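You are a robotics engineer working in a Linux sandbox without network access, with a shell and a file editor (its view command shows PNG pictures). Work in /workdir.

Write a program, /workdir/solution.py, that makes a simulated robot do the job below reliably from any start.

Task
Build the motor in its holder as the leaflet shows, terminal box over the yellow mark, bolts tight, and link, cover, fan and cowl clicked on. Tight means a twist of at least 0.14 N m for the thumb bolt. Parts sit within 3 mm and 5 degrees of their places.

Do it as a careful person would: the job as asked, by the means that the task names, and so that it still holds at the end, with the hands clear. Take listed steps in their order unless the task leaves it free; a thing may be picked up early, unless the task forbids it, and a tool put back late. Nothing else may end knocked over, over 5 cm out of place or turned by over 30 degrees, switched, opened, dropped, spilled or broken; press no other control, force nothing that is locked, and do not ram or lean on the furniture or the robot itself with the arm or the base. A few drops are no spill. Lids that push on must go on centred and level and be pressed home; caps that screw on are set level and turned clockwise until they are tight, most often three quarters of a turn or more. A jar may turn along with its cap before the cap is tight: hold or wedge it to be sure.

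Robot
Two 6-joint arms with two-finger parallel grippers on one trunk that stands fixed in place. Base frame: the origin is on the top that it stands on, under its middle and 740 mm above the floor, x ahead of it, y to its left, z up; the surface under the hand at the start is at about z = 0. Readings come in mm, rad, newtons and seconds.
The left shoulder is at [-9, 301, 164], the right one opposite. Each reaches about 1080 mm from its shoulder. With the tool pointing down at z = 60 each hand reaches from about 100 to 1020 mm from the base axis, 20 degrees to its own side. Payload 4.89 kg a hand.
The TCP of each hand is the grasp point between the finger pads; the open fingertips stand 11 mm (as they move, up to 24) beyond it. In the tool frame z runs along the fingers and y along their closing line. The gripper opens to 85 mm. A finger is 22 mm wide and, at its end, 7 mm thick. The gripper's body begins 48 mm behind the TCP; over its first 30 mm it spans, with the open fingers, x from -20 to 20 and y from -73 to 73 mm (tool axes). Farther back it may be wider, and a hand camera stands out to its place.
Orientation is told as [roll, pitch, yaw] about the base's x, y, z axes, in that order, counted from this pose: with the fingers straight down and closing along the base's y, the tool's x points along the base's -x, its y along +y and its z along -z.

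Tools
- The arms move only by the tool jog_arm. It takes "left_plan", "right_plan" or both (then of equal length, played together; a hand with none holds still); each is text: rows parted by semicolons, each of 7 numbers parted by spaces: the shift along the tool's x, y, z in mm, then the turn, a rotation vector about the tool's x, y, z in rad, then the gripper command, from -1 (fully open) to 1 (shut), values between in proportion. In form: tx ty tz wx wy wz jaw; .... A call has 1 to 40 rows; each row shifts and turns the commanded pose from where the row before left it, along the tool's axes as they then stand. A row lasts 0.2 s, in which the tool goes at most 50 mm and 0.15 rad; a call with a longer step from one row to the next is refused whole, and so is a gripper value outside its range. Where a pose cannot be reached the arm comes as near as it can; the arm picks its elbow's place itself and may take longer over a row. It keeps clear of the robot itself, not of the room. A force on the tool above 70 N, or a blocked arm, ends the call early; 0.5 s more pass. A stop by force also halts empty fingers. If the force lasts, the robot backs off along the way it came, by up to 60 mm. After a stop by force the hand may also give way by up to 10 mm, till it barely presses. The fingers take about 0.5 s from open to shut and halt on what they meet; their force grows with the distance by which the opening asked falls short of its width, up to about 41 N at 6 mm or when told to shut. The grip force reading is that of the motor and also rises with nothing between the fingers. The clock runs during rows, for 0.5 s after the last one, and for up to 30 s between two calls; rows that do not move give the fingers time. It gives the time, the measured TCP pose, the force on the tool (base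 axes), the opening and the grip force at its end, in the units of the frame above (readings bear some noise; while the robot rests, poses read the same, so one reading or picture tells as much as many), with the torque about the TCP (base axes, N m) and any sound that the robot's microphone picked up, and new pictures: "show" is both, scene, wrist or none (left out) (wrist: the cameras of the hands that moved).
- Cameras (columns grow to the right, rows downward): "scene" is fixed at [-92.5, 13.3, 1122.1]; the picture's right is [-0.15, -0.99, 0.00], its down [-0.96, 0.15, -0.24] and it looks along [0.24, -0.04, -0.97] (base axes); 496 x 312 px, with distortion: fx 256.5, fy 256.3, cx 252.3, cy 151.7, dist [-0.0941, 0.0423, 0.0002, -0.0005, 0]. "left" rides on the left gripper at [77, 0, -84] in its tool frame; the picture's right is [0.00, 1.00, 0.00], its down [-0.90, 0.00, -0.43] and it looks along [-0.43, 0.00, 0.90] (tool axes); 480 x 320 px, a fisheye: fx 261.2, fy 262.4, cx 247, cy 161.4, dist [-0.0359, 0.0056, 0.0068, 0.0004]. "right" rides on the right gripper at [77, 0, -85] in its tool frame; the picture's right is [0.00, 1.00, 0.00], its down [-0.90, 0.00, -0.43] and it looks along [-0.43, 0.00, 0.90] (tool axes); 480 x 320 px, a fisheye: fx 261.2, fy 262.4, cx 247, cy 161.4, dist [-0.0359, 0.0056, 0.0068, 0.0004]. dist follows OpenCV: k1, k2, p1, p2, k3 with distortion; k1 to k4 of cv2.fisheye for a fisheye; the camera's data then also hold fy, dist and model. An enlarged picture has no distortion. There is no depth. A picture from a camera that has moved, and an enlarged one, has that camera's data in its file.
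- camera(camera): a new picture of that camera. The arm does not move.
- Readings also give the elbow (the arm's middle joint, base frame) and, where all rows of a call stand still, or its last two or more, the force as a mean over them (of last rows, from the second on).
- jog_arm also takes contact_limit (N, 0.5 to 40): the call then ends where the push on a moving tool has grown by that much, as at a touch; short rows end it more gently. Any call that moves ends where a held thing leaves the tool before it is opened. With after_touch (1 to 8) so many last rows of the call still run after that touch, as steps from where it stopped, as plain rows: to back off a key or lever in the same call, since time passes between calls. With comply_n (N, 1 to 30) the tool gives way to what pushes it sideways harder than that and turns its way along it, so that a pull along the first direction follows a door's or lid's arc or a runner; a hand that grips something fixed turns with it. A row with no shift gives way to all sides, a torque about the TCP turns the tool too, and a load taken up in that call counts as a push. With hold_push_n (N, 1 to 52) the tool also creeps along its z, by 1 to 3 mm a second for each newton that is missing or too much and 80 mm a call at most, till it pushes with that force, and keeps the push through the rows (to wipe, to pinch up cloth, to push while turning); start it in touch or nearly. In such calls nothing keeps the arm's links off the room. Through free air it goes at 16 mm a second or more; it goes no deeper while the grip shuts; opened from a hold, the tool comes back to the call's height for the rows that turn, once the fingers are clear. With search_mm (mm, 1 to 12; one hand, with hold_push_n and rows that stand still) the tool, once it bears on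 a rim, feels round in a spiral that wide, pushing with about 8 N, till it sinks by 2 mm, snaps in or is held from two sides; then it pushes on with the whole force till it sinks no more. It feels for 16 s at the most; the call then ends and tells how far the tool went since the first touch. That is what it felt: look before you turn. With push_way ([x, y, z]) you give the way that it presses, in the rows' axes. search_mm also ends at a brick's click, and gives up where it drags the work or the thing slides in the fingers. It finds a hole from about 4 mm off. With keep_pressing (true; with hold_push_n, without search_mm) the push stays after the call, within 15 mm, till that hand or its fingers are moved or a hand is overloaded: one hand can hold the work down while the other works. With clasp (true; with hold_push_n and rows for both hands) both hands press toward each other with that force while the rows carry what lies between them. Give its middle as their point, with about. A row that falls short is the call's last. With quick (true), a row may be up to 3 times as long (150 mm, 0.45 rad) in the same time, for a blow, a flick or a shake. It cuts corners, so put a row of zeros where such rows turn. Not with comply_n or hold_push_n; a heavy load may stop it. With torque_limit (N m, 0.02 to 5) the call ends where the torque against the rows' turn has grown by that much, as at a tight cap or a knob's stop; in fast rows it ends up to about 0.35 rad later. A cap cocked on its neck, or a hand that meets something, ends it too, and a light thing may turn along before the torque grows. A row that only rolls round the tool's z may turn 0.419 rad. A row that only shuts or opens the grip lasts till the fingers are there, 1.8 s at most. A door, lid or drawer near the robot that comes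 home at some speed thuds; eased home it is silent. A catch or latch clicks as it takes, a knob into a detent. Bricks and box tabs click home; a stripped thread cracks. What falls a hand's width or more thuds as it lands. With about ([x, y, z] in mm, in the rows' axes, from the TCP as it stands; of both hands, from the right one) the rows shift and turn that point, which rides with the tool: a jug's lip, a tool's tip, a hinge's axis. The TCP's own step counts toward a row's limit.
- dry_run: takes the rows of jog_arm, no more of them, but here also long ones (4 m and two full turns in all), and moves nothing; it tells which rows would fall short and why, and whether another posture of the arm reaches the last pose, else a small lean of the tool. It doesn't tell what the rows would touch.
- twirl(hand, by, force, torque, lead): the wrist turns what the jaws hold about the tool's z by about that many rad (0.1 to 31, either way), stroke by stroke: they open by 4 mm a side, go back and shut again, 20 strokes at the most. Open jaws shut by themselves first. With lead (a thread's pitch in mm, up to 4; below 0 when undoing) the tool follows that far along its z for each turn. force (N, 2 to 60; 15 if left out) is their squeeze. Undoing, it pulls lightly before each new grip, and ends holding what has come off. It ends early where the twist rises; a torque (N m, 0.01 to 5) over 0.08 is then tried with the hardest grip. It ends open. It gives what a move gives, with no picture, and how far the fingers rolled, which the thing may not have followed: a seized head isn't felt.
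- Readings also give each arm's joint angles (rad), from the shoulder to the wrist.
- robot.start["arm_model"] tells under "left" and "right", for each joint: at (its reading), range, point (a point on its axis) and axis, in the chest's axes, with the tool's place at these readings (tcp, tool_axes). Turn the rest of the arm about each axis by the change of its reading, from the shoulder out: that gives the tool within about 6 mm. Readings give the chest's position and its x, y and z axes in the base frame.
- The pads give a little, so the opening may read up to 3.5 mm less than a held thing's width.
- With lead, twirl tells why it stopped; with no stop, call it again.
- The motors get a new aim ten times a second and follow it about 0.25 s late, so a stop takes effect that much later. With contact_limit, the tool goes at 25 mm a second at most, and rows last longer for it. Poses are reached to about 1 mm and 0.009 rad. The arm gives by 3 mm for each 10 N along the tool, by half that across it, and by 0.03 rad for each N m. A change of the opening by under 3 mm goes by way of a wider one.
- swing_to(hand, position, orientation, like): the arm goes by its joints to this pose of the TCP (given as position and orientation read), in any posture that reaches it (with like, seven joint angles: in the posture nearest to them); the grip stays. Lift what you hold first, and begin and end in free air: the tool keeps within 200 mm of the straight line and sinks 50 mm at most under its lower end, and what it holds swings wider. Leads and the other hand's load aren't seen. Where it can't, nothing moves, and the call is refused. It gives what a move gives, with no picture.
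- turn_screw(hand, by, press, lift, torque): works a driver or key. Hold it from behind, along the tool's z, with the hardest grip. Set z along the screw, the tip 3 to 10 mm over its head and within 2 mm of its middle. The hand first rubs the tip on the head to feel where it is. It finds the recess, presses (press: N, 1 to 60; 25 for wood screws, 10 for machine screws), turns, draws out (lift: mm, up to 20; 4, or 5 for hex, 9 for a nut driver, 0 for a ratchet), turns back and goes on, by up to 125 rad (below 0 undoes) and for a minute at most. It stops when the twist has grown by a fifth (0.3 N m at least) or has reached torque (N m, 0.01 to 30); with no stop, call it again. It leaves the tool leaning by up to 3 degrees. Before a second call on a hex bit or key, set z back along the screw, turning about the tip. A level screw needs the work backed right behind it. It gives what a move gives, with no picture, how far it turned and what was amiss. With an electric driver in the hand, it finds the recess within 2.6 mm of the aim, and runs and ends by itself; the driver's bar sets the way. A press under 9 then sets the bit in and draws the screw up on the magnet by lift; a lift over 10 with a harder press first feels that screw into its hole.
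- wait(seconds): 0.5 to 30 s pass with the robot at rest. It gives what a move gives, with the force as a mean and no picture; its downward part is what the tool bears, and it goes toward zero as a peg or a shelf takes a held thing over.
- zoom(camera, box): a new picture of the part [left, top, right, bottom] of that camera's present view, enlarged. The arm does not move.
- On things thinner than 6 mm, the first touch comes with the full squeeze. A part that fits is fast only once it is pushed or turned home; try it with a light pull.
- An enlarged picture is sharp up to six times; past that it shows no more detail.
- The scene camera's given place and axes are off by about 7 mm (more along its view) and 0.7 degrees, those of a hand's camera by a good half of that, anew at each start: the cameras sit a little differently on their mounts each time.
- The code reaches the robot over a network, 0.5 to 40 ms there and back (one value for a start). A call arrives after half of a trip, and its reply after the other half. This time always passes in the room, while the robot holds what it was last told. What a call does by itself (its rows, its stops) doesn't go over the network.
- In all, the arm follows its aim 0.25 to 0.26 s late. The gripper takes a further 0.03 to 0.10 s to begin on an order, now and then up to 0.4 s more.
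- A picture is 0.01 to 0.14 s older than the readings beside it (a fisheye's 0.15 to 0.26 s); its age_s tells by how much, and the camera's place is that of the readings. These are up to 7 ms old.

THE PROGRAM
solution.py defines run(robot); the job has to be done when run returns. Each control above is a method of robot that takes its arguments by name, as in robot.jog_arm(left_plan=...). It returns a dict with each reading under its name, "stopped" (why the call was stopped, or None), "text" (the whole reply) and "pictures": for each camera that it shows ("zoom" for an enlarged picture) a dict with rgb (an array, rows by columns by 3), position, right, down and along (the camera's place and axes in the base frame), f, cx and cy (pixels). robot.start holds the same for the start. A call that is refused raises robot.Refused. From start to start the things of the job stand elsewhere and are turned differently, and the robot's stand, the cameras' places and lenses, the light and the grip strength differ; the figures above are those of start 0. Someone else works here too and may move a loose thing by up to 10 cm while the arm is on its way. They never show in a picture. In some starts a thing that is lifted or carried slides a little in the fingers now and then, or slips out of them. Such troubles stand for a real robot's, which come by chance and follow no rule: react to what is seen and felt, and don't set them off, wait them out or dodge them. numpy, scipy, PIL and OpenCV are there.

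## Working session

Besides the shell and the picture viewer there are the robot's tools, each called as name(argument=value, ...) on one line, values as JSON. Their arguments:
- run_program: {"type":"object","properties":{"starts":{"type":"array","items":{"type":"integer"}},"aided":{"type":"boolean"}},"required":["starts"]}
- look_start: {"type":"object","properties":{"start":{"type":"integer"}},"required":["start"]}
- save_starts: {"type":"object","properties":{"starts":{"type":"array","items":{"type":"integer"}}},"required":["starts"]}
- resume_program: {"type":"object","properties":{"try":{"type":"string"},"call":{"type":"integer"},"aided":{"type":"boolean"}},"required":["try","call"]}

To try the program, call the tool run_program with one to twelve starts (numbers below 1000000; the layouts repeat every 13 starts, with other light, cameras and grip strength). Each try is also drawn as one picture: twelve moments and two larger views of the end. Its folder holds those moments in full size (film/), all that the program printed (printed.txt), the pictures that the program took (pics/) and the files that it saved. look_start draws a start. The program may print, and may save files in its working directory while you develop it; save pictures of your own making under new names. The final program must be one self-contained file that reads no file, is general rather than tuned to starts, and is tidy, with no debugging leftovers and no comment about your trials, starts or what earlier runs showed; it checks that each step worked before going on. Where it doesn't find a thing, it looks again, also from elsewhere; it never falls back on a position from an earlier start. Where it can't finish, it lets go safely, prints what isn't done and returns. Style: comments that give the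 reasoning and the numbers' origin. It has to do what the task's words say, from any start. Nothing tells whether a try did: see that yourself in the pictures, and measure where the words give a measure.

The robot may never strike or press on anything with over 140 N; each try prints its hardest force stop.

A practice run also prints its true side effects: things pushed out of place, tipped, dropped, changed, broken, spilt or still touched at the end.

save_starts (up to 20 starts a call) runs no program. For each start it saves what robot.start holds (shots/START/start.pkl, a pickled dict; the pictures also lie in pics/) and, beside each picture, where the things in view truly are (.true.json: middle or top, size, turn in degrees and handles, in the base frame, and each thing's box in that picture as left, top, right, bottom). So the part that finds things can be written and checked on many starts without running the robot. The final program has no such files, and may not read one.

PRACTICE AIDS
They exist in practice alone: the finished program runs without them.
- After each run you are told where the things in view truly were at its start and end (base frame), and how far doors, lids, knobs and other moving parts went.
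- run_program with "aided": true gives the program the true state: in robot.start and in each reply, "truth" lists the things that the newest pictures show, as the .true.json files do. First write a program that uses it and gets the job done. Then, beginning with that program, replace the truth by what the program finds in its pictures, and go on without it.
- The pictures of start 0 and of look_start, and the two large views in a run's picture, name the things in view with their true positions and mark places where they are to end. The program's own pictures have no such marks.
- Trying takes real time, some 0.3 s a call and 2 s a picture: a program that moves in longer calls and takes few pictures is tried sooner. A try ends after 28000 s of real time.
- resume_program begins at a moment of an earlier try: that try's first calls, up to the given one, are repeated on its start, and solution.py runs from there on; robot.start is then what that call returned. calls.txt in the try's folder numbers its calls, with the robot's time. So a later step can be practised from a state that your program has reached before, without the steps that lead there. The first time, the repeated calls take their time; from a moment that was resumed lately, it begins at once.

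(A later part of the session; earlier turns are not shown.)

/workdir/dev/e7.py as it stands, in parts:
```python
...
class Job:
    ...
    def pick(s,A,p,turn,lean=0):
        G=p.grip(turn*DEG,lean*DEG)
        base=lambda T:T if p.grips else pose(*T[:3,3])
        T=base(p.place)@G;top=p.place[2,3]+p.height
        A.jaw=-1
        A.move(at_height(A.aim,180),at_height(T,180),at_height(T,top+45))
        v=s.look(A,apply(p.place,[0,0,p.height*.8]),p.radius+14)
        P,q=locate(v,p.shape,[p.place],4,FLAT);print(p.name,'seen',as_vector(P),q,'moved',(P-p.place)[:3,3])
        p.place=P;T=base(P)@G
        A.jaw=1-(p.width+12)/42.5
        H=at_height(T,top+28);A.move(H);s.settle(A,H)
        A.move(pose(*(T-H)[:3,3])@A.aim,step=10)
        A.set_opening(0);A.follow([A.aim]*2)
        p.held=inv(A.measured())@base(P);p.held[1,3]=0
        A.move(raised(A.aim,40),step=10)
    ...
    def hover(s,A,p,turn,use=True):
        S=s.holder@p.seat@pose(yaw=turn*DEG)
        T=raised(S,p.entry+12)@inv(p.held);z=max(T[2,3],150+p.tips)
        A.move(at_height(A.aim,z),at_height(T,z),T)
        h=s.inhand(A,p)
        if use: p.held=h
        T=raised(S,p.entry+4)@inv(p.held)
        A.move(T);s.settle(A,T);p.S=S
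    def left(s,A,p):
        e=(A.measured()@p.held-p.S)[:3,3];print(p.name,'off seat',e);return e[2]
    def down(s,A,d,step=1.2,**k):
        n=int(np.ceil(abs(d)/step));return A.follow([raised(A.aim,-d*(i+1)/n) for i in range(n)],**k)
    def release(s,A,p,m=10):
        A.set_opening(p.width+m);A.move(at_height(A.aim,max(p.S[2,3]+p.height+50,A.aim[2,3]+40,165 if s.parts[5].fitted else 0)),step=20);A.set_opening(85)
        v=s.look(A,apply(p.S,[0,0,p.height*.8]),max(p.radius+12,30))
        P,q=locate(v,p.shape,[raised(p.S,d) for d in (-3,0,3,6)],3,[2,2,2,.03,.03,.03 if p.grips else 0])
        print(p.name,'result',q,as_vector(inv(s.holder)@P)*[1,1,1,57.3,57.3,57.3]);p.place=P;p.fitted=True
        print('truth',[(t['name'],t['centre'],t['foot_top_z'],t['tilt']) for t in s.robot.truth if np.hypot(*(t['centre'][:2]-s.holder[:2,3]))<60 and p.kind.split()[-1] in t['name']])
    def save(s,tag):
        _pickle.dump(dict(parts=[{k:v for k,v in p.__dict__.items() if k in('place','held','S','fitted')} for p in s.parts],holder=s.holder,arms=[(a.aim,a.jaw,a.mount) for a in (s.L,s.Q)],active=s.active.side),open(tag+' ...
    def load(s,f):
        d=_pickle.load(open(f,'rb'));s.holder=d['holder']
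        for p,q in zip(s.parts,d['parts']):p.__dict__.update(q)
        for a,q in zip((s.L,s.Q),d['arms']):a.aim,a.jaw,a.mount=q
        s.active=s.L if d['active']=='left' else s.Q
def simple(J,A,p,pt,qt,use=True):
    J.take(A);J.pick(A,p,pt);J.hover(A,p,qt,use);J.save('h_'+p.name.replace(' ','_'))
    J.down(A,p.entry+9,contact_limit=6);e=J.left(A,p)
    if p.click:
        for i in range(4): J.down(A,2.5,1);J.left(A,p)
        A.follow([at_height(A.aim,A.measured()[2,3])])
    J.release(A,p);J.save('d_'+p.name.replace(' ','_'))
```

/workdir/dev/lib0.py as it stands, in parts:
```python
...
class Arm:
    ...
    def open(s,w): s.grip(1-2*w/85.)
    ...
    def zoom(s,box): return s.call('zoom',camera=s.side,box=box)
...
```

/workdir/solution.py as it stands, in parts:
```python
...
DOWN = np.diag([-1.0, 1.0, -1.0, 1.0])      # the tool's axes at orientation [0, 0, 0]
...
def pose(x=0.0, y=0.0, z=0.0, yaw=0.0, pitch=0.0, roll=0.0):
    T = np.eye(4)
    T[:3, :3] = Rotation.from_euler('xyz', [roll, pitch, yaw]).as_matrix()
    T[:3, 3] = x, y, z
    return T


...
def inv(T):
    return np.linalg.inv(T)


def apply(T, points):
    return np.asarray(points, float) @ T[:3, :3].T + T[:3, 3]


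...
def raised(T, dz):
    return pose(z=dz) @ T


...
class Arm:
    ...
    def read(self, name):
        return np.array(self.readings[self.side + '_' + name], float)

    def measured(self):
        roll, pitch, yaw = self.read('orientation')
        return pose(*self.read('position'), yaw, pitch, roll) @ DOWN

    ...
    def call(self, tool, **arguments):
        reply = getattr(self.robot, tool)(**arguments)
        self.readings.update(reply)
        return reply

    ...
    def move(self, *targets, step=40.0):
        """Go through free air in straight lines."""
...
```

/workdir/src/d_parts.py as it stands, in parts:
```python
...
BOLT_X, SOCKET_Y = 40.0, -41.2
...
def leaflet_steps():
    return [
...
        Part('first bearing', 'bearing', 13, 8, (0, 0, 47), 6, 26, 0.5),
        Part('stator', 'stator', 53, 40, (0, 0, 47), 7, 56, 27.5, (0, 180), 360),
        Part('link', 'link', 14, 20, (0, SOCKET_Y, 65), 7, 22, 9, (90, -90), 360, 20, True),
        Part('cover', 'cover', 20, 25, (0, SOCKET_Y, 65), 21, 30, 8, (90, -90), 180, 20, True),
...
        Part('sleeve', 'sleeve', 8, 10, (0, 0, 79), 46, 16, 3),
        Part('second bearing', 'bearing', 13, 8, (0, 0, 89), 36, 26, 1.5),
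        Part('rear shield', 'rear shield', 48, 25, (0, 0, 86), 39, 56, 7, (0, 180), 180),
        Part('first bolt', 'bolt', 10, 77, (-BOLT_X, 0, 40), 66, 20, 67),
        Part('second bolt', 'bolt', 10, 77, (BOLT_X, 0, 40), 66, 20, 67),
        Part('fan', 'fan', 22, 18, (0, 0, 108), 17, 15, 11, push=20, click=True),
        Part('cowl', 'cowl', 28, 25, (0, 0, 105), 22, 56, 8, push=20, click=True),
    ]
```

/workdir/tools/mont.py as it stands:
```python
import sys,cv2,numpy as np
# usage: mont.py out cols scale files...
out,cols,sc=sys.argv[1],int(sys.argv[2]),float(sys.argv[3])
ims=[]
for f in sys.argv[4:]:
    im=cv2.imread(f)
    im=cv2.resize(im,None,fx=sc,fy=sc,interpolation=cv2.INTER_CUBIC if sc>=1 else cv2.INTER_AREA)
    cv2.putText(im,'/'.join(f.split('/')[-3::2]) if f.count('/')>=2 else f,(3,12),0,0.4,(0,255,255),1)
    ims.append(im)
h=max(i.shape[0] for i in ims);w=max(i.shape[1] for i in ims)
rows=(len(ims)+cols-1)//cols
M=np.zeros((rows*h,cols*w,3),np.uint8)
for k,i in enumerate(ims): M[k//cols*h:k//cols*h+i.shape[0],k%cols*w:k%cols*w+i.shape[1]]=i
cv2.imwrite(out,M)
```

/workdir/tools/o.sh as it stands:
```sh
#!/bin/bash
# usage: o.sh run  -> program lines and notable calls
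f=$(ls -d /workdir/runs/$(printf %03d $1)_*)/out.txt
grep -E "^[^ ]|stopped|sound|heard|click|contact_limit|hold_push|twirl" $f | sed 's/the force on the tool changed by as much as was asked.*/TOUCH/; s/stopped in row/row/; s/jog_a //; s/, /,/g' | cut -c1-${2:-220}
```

resume_program(try="011_start1", call=29, aided=true)

```text
start 1: the program ran to its end; ended at 106 s after 45 calls; force stops 0; side effects: none; picture: runs/012_start1/film.png
truly, at the start (base frame, mm): drive shield middle [9.0, 135.0, 9.0], turned -91.0 degrees; ball bearing middle [221.0, 331.0, 17.0], turned -79.0 degrees; small stator middle [291.0, 198.0, 20.0], turned -80.0 degrees; rotor middle [288.0, -152.0, 58.0], turned -108.0 degrees; spacer sleeve middle [323.0, 350.0, 18.0], turned -79.0 degrees; ball bearing middle [272.0, 340.0, 17.0], turned -79.0 degrees; rear shield middle [29.0, -140.0, 13.0], turned -86.0 degrees; thumb bolt middle [305.0, -99.0, 42.0], turned -108.0 degrees; thumb bolt middle [271.0, -206.0, 42.0], turned -108.0 degrees; delta link middle [159.0, 206.0, 10.0], turned -79.0 degrees; terminal cover middle [74.0, 211.0, 13.0], turned -99.0 degrees; fan middle [99.0, -171.0, 9.0], turned -93.0 degrees; fan cowl middle [183.0, -325.0, 13.0], turned -63.0 degrees; leaflet middle [508.0, 61.0, 133.0], turned -96.0 degrees; safety goggles middle [528.0, -440.0, 37.0], turned -105.0 degrees; drilled block middle [288.0, -152.0, 17.0], turned -108.0 degrees
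truly, at the end (base frame, mm): drive shield middle [198.0, 20.0, 43.0], turned -90.0 degrees; ball bearing middle [221.0, 331.0, 17.0], turned -79.0 degrees; small stator middle [185.0, 19.0, 68.0], turned -90.0 degrees; rotor middle [288.0, -152.0, 58.0], turned -108.0 degrees; spacer sleeve middle [323.0, 350.0, 18.0], turned -79.0 degrees; ball bearing middle [198.0, 20.0, 52.0], turned -75.0 degrees; rear shield middle [29.0, -140.0, 13.0], turned -86.0 degrees; thumb bolt middle [305.0, -99.0, 42.0], turned -108.0 degrees; thumb bolt middle [271.0, -206.0, 42.0], turned -108.0 degrees; delta link middle [159.0, 206.0, 10.0], turned -79.0 degrees; terminal cover middle [74.0, 211.0, 13.0], turned -99.0 degrees; fan middle [99.0, -171.0, 9.0], turned -93.0 degrees; fan cowl middle [183.0, -325.0, 13.0], turned -63.0 degrees; drilled block middle [288.0, -152.0, 17.0], turned -108.0 degrees; leaflet middle [508.0, 61.0, 133.0], turned -96.0 degrees; bearing plate middle [272.0, 340.0, 9.0], turned -79.0 degrees
fan [99.0, -171.0, 9.0] -93.0
fan cowl [183.0, -325.0, 13.0] -63.0
drilled block [288.0, -152.0, 17.0] -108.0
leaflet [508.0, 61.0, 133.0] -96.0
bearing plate [272.0, 340.0, 9.0] -79.0
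real time 72 cpu 1
```

```bash
cd /workdir && tools/o.sh 12 | head -24; grep -m3 " w 25" runs/012_start1/out.txt | cut -c1-160; python3 tools/mont.py tmp/a.png 3 0.8 $(ls runs/012_start1/pics/*zoom.png | tail -6); tail -3 runs/012_start1/calls.txt | cut -c1-150
```

```text
first bearing seen [271.68 339.33  13.    -0.     0.     0.  ] 0.7631542190580588 moved [-0.32 -0.67 -0.  ]
first bearing in hand 0.8170798576539376 shift [-1.27 -0.06  4.25] rot [ 0.86 -0.45 -0.  ]
SAVED h_first_bearing 22
   #23 79s r [198.1,18.7,80.1] [0.01,-0.001,1.571] F [0.0,0.6,-1.3] T [0.0,0.01,0.01] w 24.7 27.6 {'contact_limit': 6} row 9 (right hand): TOUCH
first bearing off seat [-0.39 -0.05  3.36]
first bearing result 0.7814607725407181 [-0.03 -0.13 47.76  0.24  0.15 90.01]
truth [('ball bearing',[198.0,20.0,52.0],[48.0,56.0],0)]
SAVED d_first_bearing 27
stator seen [303.59 199.47   0.    -0.    -0.    -1.4 ] 0.8401284693179185 moved [ 0.29 -0.73  0.  ]
stator in hand 0.815377585550329 shift [-0.62  0.02  0.88] rot [-0.32 -0.1   0.13]
SAVED h_stator 40
   #41 102s r [197.1,17.6,96.1] [-0.004,0.006,1.571] F [0.4,0.4,-1.9] T [0.03,-0.01,0.0] w 56.3 27.5 {'contact_limit': 6} row 14 (right hand): TOUCH
stator off seat [-0.98 -1.    0.31]
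stator result 0.8978007281163527 [ 1.13 -0.82 47.27 -0.01 -0.11 -0.14]
truth [('small stator',[185.0,19.0,68.0],[48.0,88.0],0)]
SAVED d_stator 45
drive shield [198.0,20.0,43.0] -90.0
ball bearing [221.0,331.0,17.0] -79.0
small stator [185.0,19.0,68.0] -90.0
rotor [288.0,-152.0,58.0] -108.0
spacer sleeve [323.0,350.0,18.0] -79.0
ball bearing [198.0,20.0,52.0] -75.0
rear shield [29.0,-140.0,13.0] -86.0
thumb bolt [305.0,-99.0,42.0] -108.0
   #12 64s jog_a r [272.9, 339.2, 38.5] [-0.003, -0.003, 1.57] F [0.01, 0.01, 0.35] T [-0.04, 0.0, -0.01] w 25.1 27.3  
   #13 65s jog_a r [272.9, 339.2, 38.5] [-0.003, -0.003, 1.57] F [-0.02, 0.16, 0.29] T [0.01, 0.03, -0.01] w 25.1 27.8  
   #14 67s jog_a r [272.0, 339.3, 78.2] [-0.003, -0.003, 1.57] F [0.4, -0.1, -0.2] T [-0.03, -0.03, 0.01] w 25.1 28.2  
72 104.8 s jog_arm
73 105.7 s jog_arm
74 105.7 s zoom
```

View /workdir/tmp/a.png

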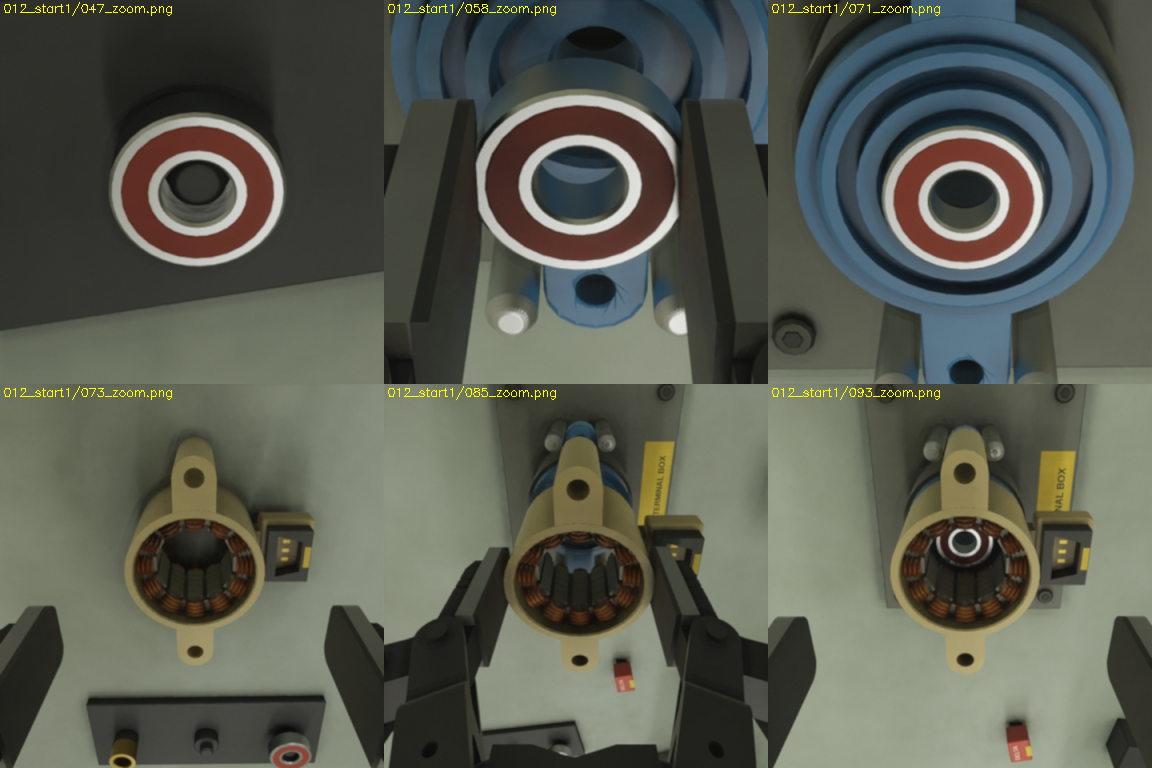

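```bash
cd /workdir && python3 - <<'E'
s=open('src/d_parts.py').read()
s=s.replace("0, 47)","0, 48)").replace("SOCKET_Y, 65)","SOCKET_Y, 66)")
open('src/d_parts.py','w').write(s)
E
grep -n "Part('" src/d_parts.py
cat > dev/e7b.py <<'E'
def run(robot):
    J=Job(robot);J.load('/workdir/runs/012_start1/d_stator.pkl')
    P=J.parts;Q=J.Q
    simple(J,Q,P[3],90,0);simple(J,Q,P[4],-90,180)
    simple(J,Q,P[5],72,90,False)
E
cat src/*.py dev/e7.py dev/e7b.py dev/dbg.py > solution.py
```

```text
98:        Part('drive shield', 'drive shield', 48, 18, (0, 0, 34), 22, 56, 4.5, (0, 180), 180),
99:        Part('first bearing', 'bearing', 13, 8, (0, 0, 48), 6, 26, 0.5),
100:        Part('stator', 'stator', 53, 40, (0, 0, 48), 7, 56, 27.5, (0, 180), 360),
101:        Part('link', 'link', 14, 20, (0, SOCKET_Y, 66), 7, 22, 9, (90, -90), 360, 20, True),
102:        Part('cover', 'cover', 20, 25, (0, SOCKET_Y, 66), 21, 30, 8, (90, -90), 180, 20, True),
103:        Part('rotor', 'rotor', 16, 108, (0, 0, 13), 48, 10, 75),
104:        Part('sleeve', 'sleeve', 8, 10, (0, 0, 79), 46, 16, 3),
105:        Part('second bearing', 'bearing', 13, 8, (0, 0, 89), 36, 26, 1.5),
106:        Part('rear shield', 'rear shield', 48, 25, (0, 0, 86), 39, 56, 7, (0, 180), 180),
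107:        Part('first bolt', 'bolt', 10, 77, (-BOLT_X, 0, 40), 66, 20, 67),
108:        Part('second bolt', 'bolt', 10, 77, (BOLT_X, 0, 40), 66, 20, 67),
109:        Part('fan', 'fan', 22, 18, (0, 0, 108), 17, 15, 11, push=20, click=True),
110:        Part('cowl', 'cowl', 28, 25, (0, 0, 105), 22, 56, 8, push=20, click=True),
```

resume_program(try="012_start1", call=74, aided=true)

```text
start 1: the program ran to its end; ended at 215 s after 78 calls; force stops 0; side effects: none; picture: runs/013_start1/film.png
truly, at the start (base frame, mm): drive shield middle [9.0, 135.0, 9.0], turned -91.0 degrees; ball bearing middle [221.0, 331.0, 17.0], turned -79.0 degrees; small stator middle [291.0, 198.0, 20.0], turned -80.0 degrees; rotor middle [288.0, -152.0, 58.0], turned -108.0 degrees; spacer sleeve middle [323.0, 350.0, 18.0], turned -79.0 degrees; ball bearing middle [272.0, 340.0, 17.0], turned -79.0 degrees; rear shield middle [29.0, -140.0, 13.0], turned -86.0 degrees; thumb bolt middle [305.0, -99.0, 42.0], turned -108.0 degrees; thumb bolt middle [271.0, -206.0, 42.0], turned -108.0 degrees; delta link middle [159.0, 206.0, 10.0], turned -79.0 degrees; terminal cover middle [74.0, 211.0, 13.0], turned -99.0 degrees; fan middle [99.0, -171.0, 9.0], turned -93.0 degrees; fan cowl middle [183.0, -325.0, 13.0], turned -63.0 degrees; leaflet middle [508.0, 61.0, 133.0], turned -96.0 degrees; safety goggles middle [528.0, -440.0, 37.0], turned -105.0 degrees; drilled block middle [288.0, -152.0, 17.0], turned -108.0 degrees
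truly, at the end (base frame, mm): drive shield middle [198.0, 20.0, 43.0], turned -90.0 degrees; ball bearing middle [221.0, 331.0, 17.0], turned -79.0 degrees; small stator middle [185.0, 21.0, 68.0], turned -90.0 degrees; rotor middle [197.0, 20.0, 68.0], turned -108.0 degrees; spacer sleeve middle [323.0, 350.0, 18.0], turned -79.0 degrees; rear shield middle [29.0, -140.0, 13.0], turned -86.0 degrees; thumb bolt middle [305.0, -99.0, 42.0], turned -108.0 degrees; thumb bolt middle [271.0, -206.0, 42.0], turned -108.0 degrees; delta link middle [156.0, 20.0, 77.0], turned -89.0 degrees; terminal cover middle [156.0, 20.0, 79.0], turned 90.0 degrees; fan middle [99.0, -171.0, 9.0], turned -93.0 degrees; fan cowl middle [183.0, -325.0, 13.0], turned -63.0 degrees; drilled block middle [288.0, -152.0, 17.0], turned -108.0 degrees; leaflet middle [508.0, 61.0, 133.0], turned -96.0 degrees; bearing plate middle [272.0, 340.0, 9.0], turned -79.0 degrees
SAVED h_rotor 72
rotor off seat [-2.16  0.55  1.24]
rotor result 0.6519773011886704 [ 0.83 -0.69 14.2  -0.37 -0.44 90.01]
truth [('rotor', [197.0, 20.0, 68.0], [14.0, 122.0], 0)]
SAVED d_rotor 78
real time 164 cpu 1
```

```bash
cd /workdir && tools/o.sh 13 190; grep -A9 "contact_limit" runs/013_start1/out.txt | grep "^   #" | sed 's/jog_a //; s/, /,/g' | cut -c1-140 | head -11; python3 tools/mont.py tmp/a.png 3 0.8 $(ls runs/013_start1/pics/*zoom.png | tail -9)
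```

```text
link seen [158.4  206.16   0.     0.    -0.    -1.37] 0.7279911550446956 moved [-0.6   0.16  0.  ]
link in hand 0.8797426826561783 shift [-0.16 -0.09  0.43] rot [0.02 0.6  0.26]
SAVED h_link 18
   #19 131s r [156.8,20.0,104.4] [0.007,-0.01,0.01] F [0.4,0.6,0.4] T [-0.01,0.01,0.0] w 22.0 27.8 {'contact_limit': 6} row 8 (right hand): TOUCH
link off seat [-0.03  0.12  5.07]
link off seat [-0.13  0.02  4.77]
   #21 133s r [156.2,19.7,99.5] [0.005,-0.007,0.01] F [-1.7,-1.6,-0.6] T [-0.07,0.09,0.0] w 22.0 28.0  heard: snap
link off seat [-0.72 -0.24  0.17]
link off seat [-0.02  0.56  0.17]
link off seat [-0.06  0.66  0.17]
link result 0.8260924056549858 [  0.74 -40.51  66.96   1.22   0.01   0.34]
truth [('delta link',[157.0,19.0,77.0],[67.0,87.0],0)]
SAVED d_link 28
cover seen [ 74.26 211.19  -0.    -0.     0.    -1.73] 0.5601056538645703 moved [ 0.26  0.19 -0.  ]
cover in hand 0.829994569935229 shift [-1.03 -0.06  0.04] rot [-0.2  -2.    0.39]
SAVED h_cover 47
   #48 174s r [156.2,19.2,99.0] [-0.005,0.026,0.002] F [-1.1,-0.5,2.3] T [0.08,-0.23,-0.02] w 29.8 27.9 {'contact_limit': 6} heard: snap | row 24 (right hand): TOUCH
cover off seat [-0.54 -1.04  0.24]
cover off seat [-0.37 -0.54 -0.05]
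cover off seat [-0.1  -0.21 -0.16]
cover off seat [-0.    0.12 -0.26]
cover off seat [-0.27  0.22 -0.56]
cover result 0.7317377174058124 [ -0.16 -41.43  65.79   0.13   0.85 179.98]
truth [('terminal cover',[157.0,20.0,79.0],[66.0,91.0],0)]
SAVED d_cover 57
rotor seen [ 288.36 -152.55    4.     -0.     -0.     -0.  ] 0.6075407863634649 moved [ 0.36 -0.55  0.  ]
rotor in hand 0.717327760831638 shift [ 1.08 -0.03 -0.26] rot [-0.74  0.49  0.01]
SAVED h_rotor 72
   #73 210s r [198.8,20.6,116.8] [0.026,0.005,1.257] F [0.9,-0.7,-2.5] T [-0.04,-0.04,0.05] w 10.0 27.3 {'contact_limit': 6} 
   #74 212s r [198.7,20.3,113.7] [0.026,0.005,1.257] F [0.3,0.0,-0.1] T [0.0,-0.03,-0.04] w 10.0 27.3 {'contact_limit': 6} row 5 (right hand): TOUCH
rotor off seat [-2.16  0.55  1.24]
rotor result 0.6519773011886704 [ 0.83 -0.69 14.2  -0.37 -0.44 90.01]
truth [('rotor',[197.0,20.0,68.0],[14.0,122.0],0)]
SAVED d_rotor 78
real time 164 cpu 1
   #19 131s r [156.8,20.0,104.4] [0.007,-0.01,0.01] F [0.4,0.6,0.4] T [-0.01,0.01,0.0] w 22.0 27.8 {'contact_limit': 6} stopped in row 8 (ri
   #20 132s r [156.7,19.9,104.1] [0.007,-0.01,0.01] F [-0.4,-1.8,5.5] T [-0.04,0.01,-0.03] w 22.0 27.8  
   #21 133s r [156.2,19.7,99.5] [0.005,-0.007,0.01] F [-1.7,-1.6,-0.6] T [-0.07,0.09,0.0] w 22.0 28.0  heard: snap
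   #22 134s r [156.8,20.5,99.5] [0.005,-0.01,0.009] F [-0.6,-0.9,5.1] T [-0.06,0.03,-0.03] w 22.0 27.4  
   #23 135s r [156.7,20.6,99.5] [0.005,-0.012,0.009] F [-2.5,-2.6,11.8] T [-0.12,0.01,-0.03] w 22.0 27.1  
   #48 174s r [156.2,19.2,99.0] [-0.005,0.026,0.002] F [-1.1,-0.5,2.3] T [0.08,-0.23,-0.02] w 29.8 27.9 {'contact_limit': 6} heard: snap | s
   #49 176s r [156.3,19.7,98.7] [-0.005,0.024,0.0] F [-1.6,-0.9,5.5] T [0.02,-0.34,-0.07] w 29.8 27.5  
   #50 177s r [156.7,20.0,98.6] [-0.004,0.028,0.0] F [-2.1,-3.8,13.0] T [-0.03,-0.23,-0.06] w 29.8 27.9  
   #51 178s r [156.8,20.4,98.5] [-0.006,0.028,-0.002] F [-2.1,-5.9,16.8] T [-0.06,-0.18,-0.09] w 29.8 27.7  
   #52 179s r [156.6,20.5,98.2] [-0.006,0.03,-0.002] F [-3.1,-5.3,23.9] T [-0.1,-0.12,-0.08] w 29.8 27.8  
   #73 210s r [198.8,20.6,116.8] [0.026,0.005,1.257] F [0.9,-0.7,-2.5] T [-0.04,-0.04,0.05] w 10.0 27.3 {'contact_limit': 6} 
```

View /workdir/tmp/a.png

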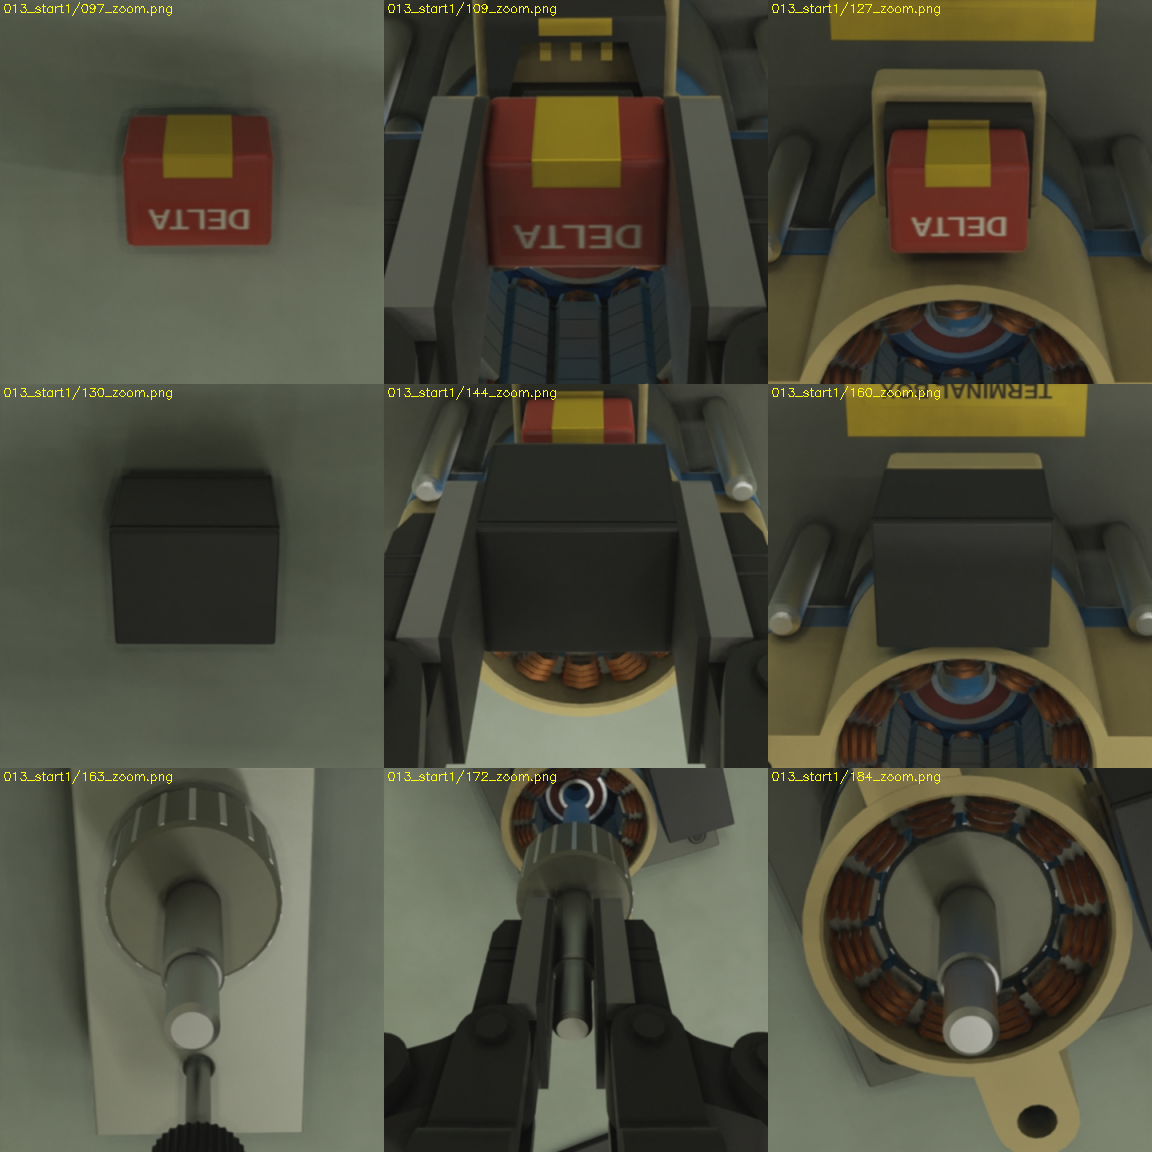

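```bash
cd /workdir && python3 - <<'E'
s=open('src/d_parts.py').read()
s=s.replace("(0, SOCKET_Y, 66), 7,","(0, SOCKET_Y, 67), 6,").replace("(0, 0, 13), 48","(0, 0, 14), 48").replace("(0, 0, 79), 46, 16, 3)","(0, 0, 78), 45, 16, -2)").replace("(0, 0, 89), 36, 26, 1.5)","(0, 0, 88), 35, 26, -2)").replace("(0, 0, 86), 39","(0, 0, 86), 37")
open('src/d_parts.py','w').write(s)
s=open('dev/e7.py').read()
s=s.replace("p.held=inv(A.measured())@base(P);p.held[1,3]=0","p.held=inv(G);p.held[[0,2],3]=(inv(A.measured())@base(P))[[0,2],3]")
open('dev/e7.py','w').write(s)
E
cat > dev/e7b.py <<'E'
def run(robot):
    J=Job(robot);J.load('/workdir/runs/013_start1/d_rotor.pkl')
    P=J.parts;Q=J.Q
    simple(J,Q,P[6],11,11);simple(J,Q,P[7],11,11);simple(J,Q,P[8],180,180)
    p=P[9];J.pick(Q,p,72);J.hover(Q,p,90-72,False);J.save('h_b1')
    J.down(Q,p.entry+9,contact_limit=5);J.left(Q,p);J.release(Q,p);J.save('d_b1')
E
cat src/*.py dev/e7.py dev/e7b.py dev/dbg.py > solution.py; tail -1 runs/013_start1/calls.txt
```

```text
152 215.3 s zoom
```

resume_program(try="013_start1", call=152, aided=true)

```text
start 1: the program ran to its end; ended at 356 s after 85 calls; force stops 0; side effects: none; picture: runs/014_start1/film.png
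truly, at the start (base frame, mm): drive shield middle [9.0, 135.0, 9.0], turned -91.0 degrees; ball bearing middle [221.0, 331.0, 17.0], turned -79.0 degrees; small stator middle [291.0, 198.0, 20.0], turned -80.0 degrees; rotor middle [288.0, -152.0, 58.0], turned -108.0 degrees; spacer sleeve middle [323.0, 350.0, 18.0], turned -79.0 degrees; ball bearing middle [272.0, 340.0, 17.0], turned -79.0 degrees; rear shield middle [29.0, -140.0, 13.0], turned -86.0 degrees; thumb bolt middle [305.0, -99.0, 42.0], turned -108.0 degrees; thumb bolt middle [271.0, -206.0, 42.0], turned -108.0 degrees; delta link middle [159.0, 206.0, 10.0], turned -79.0 degrees; terminal cover middle [74.0, 211.0, 13.0], turned -99.0 degrees; fan middle [99.0, -171.0, 9.0], turned -93.0 degrees; fan cowl middle [183.0, -325.0, 13.0], turned -63.0 degrees; leaflet middle [508.0, 61.0, 133.0], turned -96.0 degrees; safety goggles middle [528.0, -440.0, 37.0], turned -105.0 degrees; drilled block middle [288.0, -152.0, 17.0], turned -108.0 degrees
truly, at the end (base frame, mm): drive shield middle [198.0, 20.0, 43.0], turned -90.0 degrees; ball bearing middle [199.0, 20.0, 92.0], turned -157.0 degrees; small stator middle [186.0, 20.0, 68.0], turned -89.0 degrees; rotor middle [199.0, 20.0, 68.0], turned -107.0 degrees; spacer sleeve middle [199.0, 20.0, 83.0], turned -144.0 degrees; rear shield middle [199.0, 20.0, 98.0], turned 92.0 degrees; thumb bolt middle [198.0, 60.0, 86.0], turned -180.0 degrees; thumb bolt middle [271.0, -206.0, 42.0], turned -108.0 degrees; delta link middle [157.0, 20.0, 77.0], turned -89.0 degrees; terminal cover middle [157.0, 20.0, 79.0], turned 91.0 degrees; fan middle [99.0, -171.0, 9.0], turned -93.0 degrees; fan cowl middle [183.0, -325.0, 13.0], turned -63.0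 degrees; drilled block middle [288.0, -152.0, 17.0], turned -108.0 degrees; leaflet middle [508.0, 61.0, 133.0], turned -96.0 degrees; bearing plate middle [272.0, 340.0, 9.0], turned -79.0 degrees
SAVED h_b1 79
first bolt off seat [-1.43  0.38  7.  ]
first bolt result 0.4879050339487983 [-38.98  -2.47  47.04  -1.    -0.74  18.  ]
truth [('thumb bolt', [198.0, 60.0, 86.0], [47.0, 124.0], 0)]
SAVED d_b1 85
real time 253 cpu 2
```

```bash
cd /workdir && tools/o.sh 14 190;  python3 tools/mont.py tmp/a.png 3 0.7 $(ls runs/014_start1/pics/*zoom.png | tail -12); tail -1 runs/014_start1/calls.txt
```

```text
sleeve seen [322.84 350.19  13.     0.    -0.    -0.  ] 0.6156949391400297 moved [-0.16  0.19 -0.  ]
sleeve in hand 0.5915004988794373 shift [ 1.06 -0.02 -1.98] rot [ 0.61 -0.31 -0.  ]
SAVED h_sleeve 14
   #15 242s r [198.9,19.9,108.0] [0.013,0.005,-1.179] F [-1.0,0.4,0.1] T [0.0,-0.02,0.0] w 16.3 27.5 {'contact_limit': 6} row 36 (right hand): TOUCH
sleeve off seat [0.51 0.81 8.38]
sleeve result 0.4899900210804629 [-0.24 -0.59 77.78  0.26 -0.06 11.  ]
truth [('spacer sleeve',[198.0,20.0,83.0],[78.0,88.0],0)]
SAVED d_sleeve 19
second bearing seen [220.77 330.07  13.    -0.     0.     0.  ] 0.8082967099323228 moved [-0.23 -0.93 -0.  ]
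second bearing in hand 0.7629732856924376 shift [-0.18 -0.04 -0.1 ] rot [ 0.03 -0.07 -0.  ]
SAVED h_second_bearing 34
   #35 272s r [198.6,20.9,109.8] [0.0,0.0,-1.187] F [0.3,0.0,0.4] T [0.02,0.02,0.01] w 26.1 27.6 {'contact_limit': 6} row 35 (right hand): TOUCH
second bearing off seat [ 0.56  0.18 -0.  ]
second bearing result 0.7563192103359427 [-0.35  0.25 87.96  0.05  0.34 11.  ]
truth [('ball bearing',[199.0,20.0,92.0],[88.0,96.0],0),('ball bearing',[198.0,21.0,52.0],[48.0,56.0],0)]
SAVED d_second_bearing 39
rear shield seen [  29.16 -140.77   -0.     -0.     -0.     -1.5 ] 0.48613840316173823 moved [ 0.16 -0.77 -0.  ]
rear shield in hand 0.6388087142107634 shift [-0.12 -0.15  0.89] rot [ 0.03 -0.02  0.25]
SAVED h_rear_shield 55
   #56 311s r [199.0,21.3,111.5] [0.0,-0.003,-1.572] F [0.3,-0.3,0.2] T [0.0,-0.05,0.01] w 56.2 27.6 {'contact_limit': 6} row 39 (right hand): TOUCH
rear shield off seat [ 0.6   0.77 -1.88]
rear shield result 0.5485258444320467 [ -0.37   0.74  83.34  -0.15   0.68 179.62]
truth [('drive shield',[198.0,20.0,43.0],[34.0,52.0],0),('rear shield',[199.0,20.0,98.0],[85.0,110.0],0)]
SAVED d_rear_shield 60
first bolt seen [305.43 -99.45   4.    -0.    -0.    -0.  ] 0.48784372452916197 moved [ 0.43 -0.45  0.  ]
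first bolt in hand 0.5374499435612001 shift [-0.63 -0.83  1.02] rot [0.74 0.46 0.  ]
SAVED h_b1 79
   #80 349s r [197.1,60.1,153.2] [0.002,0.002,0.007] F [-1.3,-0.3,0.1] T [-0.02,0.01,0.03] w 20.1 28.1 {'contact_limit': 5} 
   #81 353s r [196.8,60.3,138.4] [0.002,0.004,0.007] F [0.3,1.1,-0.2] T [0.02,0.02,-0.02] w 20.1 27.4 {'contact_limit': 5} row 16 (right hand): TOUCH
first bolt off seat [-1.43  0.38  7.  ]
first bolt result 0.4879050339487983 [-38.98  -2.47  47.04  -1.    -0.74  18.  ]
truth [('thumb bolt',[198.0,60.0,86.0],[47.0,124.0],0)]
SAVED d_b1 85
real time 253 cpu 2
237 356.0 s zoom
```

View /workdir/tmp/a.png

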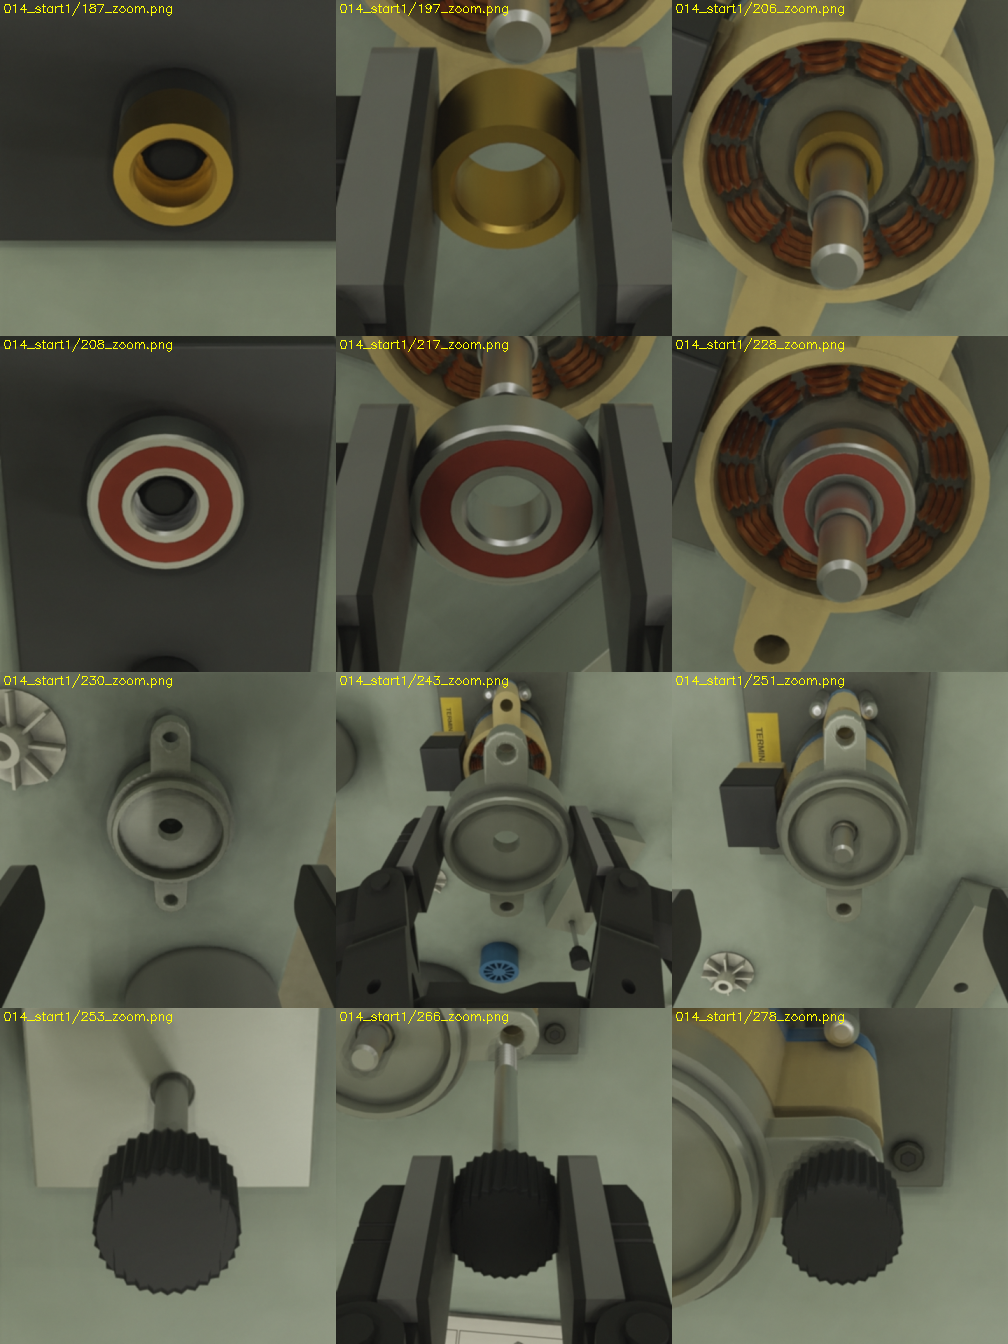

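```bash
cd /workdir && sed -i 's/(0, 0, 86), 37/(0, 0, 85), 38/' src/d_parts.py
cat > dev/e7b.py <<'E'
def run(robot):
    J=Job(robot);J.load('/workdir/runs/014_start1/d_b1.pkl')
    P=J.parts;Q=J.Q
    T=pose(*apply(J.holder,[-40,0,117+24]))@DOWN
    Q.jaw=1-32/42.5;Q.move(raised(T,20));Q.move(T,step=10)
    for i in range(4):
        r=Q.call('twirl',hand='right',by=12,force=15,torque=0.2,lead=1.0);print('TW',r['text'] if i==0 else r['text'][-400:])
        robot.zoom(camera='right',box=[190,150,310,270])
        print([t for t in robot.truth if 'bolt' in t['name']])
        if r['stopped']:break
E
cat src/*.py dev/e7.py dev/e7b.py dev/dbg.py > solution.py
```

```text
(no output)
```

resume_program(try="014_start1", call=237, aided=true)

```text
start 1: the program ran to its end; ended at 486 s after 8 calls; force stops 0; side effects: none; picture: runs/015_start1/film.png
truly, at the start (base frame, mm): drive shield middle [9.0, 135.0, 9.0], turned -91.0 degrees; ball bearing middle [221.0, 331.0, 17.0], turned -79.0 degrees; small stator middle [291.0, 198.0, 20.0], turned -80.0 degrees; rotor middle [288.0, -152.0, 58.0], turned -108.0 degrees; spacer sleeve middle [323.0, 350.0, 18.0], turned -79.0 degrees; ball bearing middle [272.0, 340.0, 17.0], turned -79.0 degrees; rear shield middle [29.0, -140.0, 13.0], turned -86.0 degrees; thumb bolt middle [305.0, -99.0, 42.0], turned -108.0 degrees; thumb bolt middle [271.0, -206.0, 42.0], turned -108.0 degrees; delta link middle [159.0, 206.0, 10.0], turned -79.0 degrees; terminal cover middle [74.0, 211.0, 13.0], turned -99.0 degrees; fan middle [99.0, -171.0, 9.0], turned -93.0 degrees; fan cowl middle [183.0, -325.0, 13.0], turned -63.0 degrees; leaflet middle [508.0, 61.0, 133.0], turned -96.0 degrees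; safety goggles middle [528.0, -440.0, 37.0], turned -105.0 degrees; drilled block middle [288.0, -152.0, 17.0], turned -108.0 degrees
truly, at the end (base frame, mm): drive shield middle [198.0, 20.0, 43.0], turned -91.0 degrees; ball bearing middle [197.0, 20.0, 92.0], turned -161.0 degrees; small stator middle [185.0, 21.0, 68.0], turned -91.0 degrees; rotor middle [198.0, 20.0, 68.0], turned -110.0 degrees; spacer sleeve middle [198.0, 20.0, 83.0], turned -146.0 degrees; rear shield middle [197.0, 21.0, 103.0], turned 88.0 degrees; thumb bolt middle [198.0, 60.0, 80.0], turned 98.0 degrees; terminal cover middle [157.0, 21.0, 79.0], turned 89.0 degrees; fan middle [99.0, -171.0, 9.0], turned -93.0 degrees; fan cowl middle [183.0, -325.0, 13.0], turned -63.0 degrees; drilled block middle [288.0, -152.0, 17.0], turned -108.0 degrees; leaflet middle [508.0, 61.0, 133.0], turned -96.0 degrees; bearing plate middle [272.0, 340.0, 9.0], turned -79.0 degrees
chest axes: [[1.0, 0.0, 0.0], [0.0, 1.0, 0.0], [0.0, 0.0, 1.0]]
fingers rolled: 8.447
strokes: 5
stopped: the twist at the wrist rose to the torque asked for
[{'name': 'thumb bolt', 'centre': [198.0, 60.0, 80.0], 'size': [20.0, 20.0, 77.0], 'yaw': 98.0, 'tilt': 0, 'foot_top_z': [42.0, 119.0]}, {'name': 'thumb bolt', 'centre': [271.0, -206.0, 42.0], 'size': [20.0, 20.0, 77.0], 'yaw': -108.0, 'tilt': 0, 'foot_top_z': [4.0, 81.0]}]
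real time 386 cpu 1
```

```bash
cd /workdir && cut -c1-420 runs/015_start1/out.txt | grep -v "^left_\|^chest\|^right_"
```

```text
   #1 357s jog_a r [197.6, 60.8, 160.2] [0.0, -0.002, 0.002] F [-0.3, 0.1, 0.2] T [0.01, -0.01, -0.03] w 31.4 0.0  
   #2 358s jog_a r [198.4, 60.6, 140.6] [0.0, -0.002, 0.002] F [-0.1, -0.4, 0.3] T [0.0, -0.01, 0.01] w 31.4 0.1  
   #3 405s twirl r [198.0, 60.5, 138.8] [-0.007, -0.009, 0.56] F [-0.02, 0.0, -0.12] T [-0.03, -0.02, -0.01] w 29.7 0.0 {'hand': 'right', 'by': 12, 'force': 15, 'torque': 0.2, 'lead': 1.0} fingers rolled: 12.008 | strokes: 6
TW clock: 405.3
fingers rolled: 12.008
strokes: 6
   #4 zoom {'camera': 'right', 'box': [190, 150, 310, 270]}
[{'name': 'thumb bolt', 'centre': [198.0, 60.0, 84.0], 'size': [20.0, 20.0, 77.0], 'yaw': -149.0, 'tilt': 0, 'foot_top_z': [45.0, 122.0]}, {'name': 'thumb bolt', 'centre': [271.0, -206.0, 42.0], 'size': [20.0, 20.0, 77.0], 'yaw': -108.0, 'tilt': 0, 'foot_top_z': [4.0, 81.0]}]
   #5 452s twirl r [198.4, 61.2, 137.8] [-0.028, -0.004, 1.124] F [-0.25, 0.25, -0.14] T [-0.03, -0.03, -0.03] w 29.7 0.0 {'hand': 'right', 'by': 12, 'force': 15, 'torque': 0.2, 'lead': 1.0} fingers rolled: 12.008 | strokes: 6
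TW .124]
fingers rolled: 12.008
strokes: 6
   #6 zoom {'camera': 'right', 'box': [190, 150, 310, 270]}
[{'name': 'thumb bolt', 'centre': [199.0, 60.0, 82.0], 'size': [20.0, 20.0, 77.0], 'yaw': -116.0, 'tilt': 0, 'foot_top_z': [43.0, 120.0]}, {'name': 'thumb bolt', 'centre': [271.0, -206.0, 42.0], 'size': [20.0, 20.0, 77.0], 'yaw': -108.0, 'tilt': 0, 'foot_top_z': [4.0, 81.0]}]
   #7 486s twirl r [198.7, 60.5, 137.3] [-0.005, -0.025, -0.661] F [0.0, 0.3, -0.03] T [0.02, 0.0, 0.0] w 30.5 0.0 {'hand': 'right', 'by': 12, 'force': 15, 'torque': 0.2, 'lead': 1.0} fingers rolled: 8.447 | strokes: 5 | stopped: the twist at the wrist rose to the torque asked for
TW orce: [0.0, 0.3, -0.03]
fingers rolled: 8.447
strokes: 5
stopped: the twist at the wrist rose to the torque asked for
   #8 zoom {'camera': 'right', 'box': [190, 150, 310, 270]}
[{'name': 'thumb bolt', 'centre': [198.0, 60.0, 80.0], 'size': [20.0, 20.0, 77.0], 'yaw': 98.0, 'tilt': 0, 'foot_top_z': [42.0, 119.0]}, {'name': 'thumb bolt', 'centre': [271.0, -206.0, 42.0], 'size': [20.0, 20.0, 77.0], 'yaw': -108.0, 'tilt': 0, 'foot_top_z': [4.0, 81.0]}]
real time 386 cpu 1
```

```bash
cd /workdir && python3 - <<'E'
exec(open('tools/common.py').read())
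L=load(15)
for n in (4,6,8):
    print([t for t in L[n]['truth'] if 'rear' in t['name']])
print(L[7]['text'])
E
python3 tools/mont.py tmp/a.png 3 0.9 $(ls runs/015_start1/pics/*zoom.png | tail -3); tail -1 runs/015_start1/calls.txt
```

```text
[{'name': 'rear shield', 'centre': [198.0, 20.0, 98.0], 'size': [96.0, 56.0, 25.0], 'yaw': 90.0, 'tilt': 0, 'foot_top_z': [85.0, 110.0]}]
[{'name': 'rear shield', 'centre': [198.0, 20.0, 98.0], 'size': [96.0, 56.0, 25.0], 'yaw': 90.0, 'tilt': 0, 'foot_top_z': [85.0, 110.0]}]
[{'name': 'rear shield', 'centre': [197.0, 21.0, 103.0], 'size': [96.0, 56.0, 25.0], 'yaw': 88.0, 'tilt': 12, 'foot_top_z': [81.0, 125.0]}]
clock: 486.4
left_position: [-107.4, 249.1, 620.3]
left_orientation: [0.002, -0.004, -1.745]
left_force: [0.2, -0.1, -0.5]
left_mean force: [0.14, -0.04, 0.28]
left_ft_torque: [0.01, -0.03, -0.03]
left_grip_width: 85.2
left_gripper_force: 0.1
left_joint angles: [1.754, -0.367, 0.0, 1.061, 0.696, 1.573, 0.009]
left_elbow: [81.2, 570.9, 560.6]
right_position: [198.7, 60.5, 137.3]
right_orientation: [-0.005, -0.025, -0.661]
right_force: [1.1, -0.2, -0.8]
right_mean force: [0.0, 0.3, -0.03]
right_ft_torque: [0.02, 0.0, 0.0]
right_grip_width: 30.5
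right_gripper_force: 0.0
right_joint angles: [1.03, 0.12, 0.0, 2.002, 2.115, 1.593, 1.691]
right_elbow: [78.3, -371.4, 586.1]
chest position: [-0.0, -0.3, 164.1]
chest axes: [[1.0, 0.0, 0.0], [0.0, 1.0, 0.0], [0.0, 0.0, 1.0]]
fingers rolled: 8.447
strokes: 5
stopped: the twist at the wrist rose to the torque asked for
245 486.4 s zoom
```

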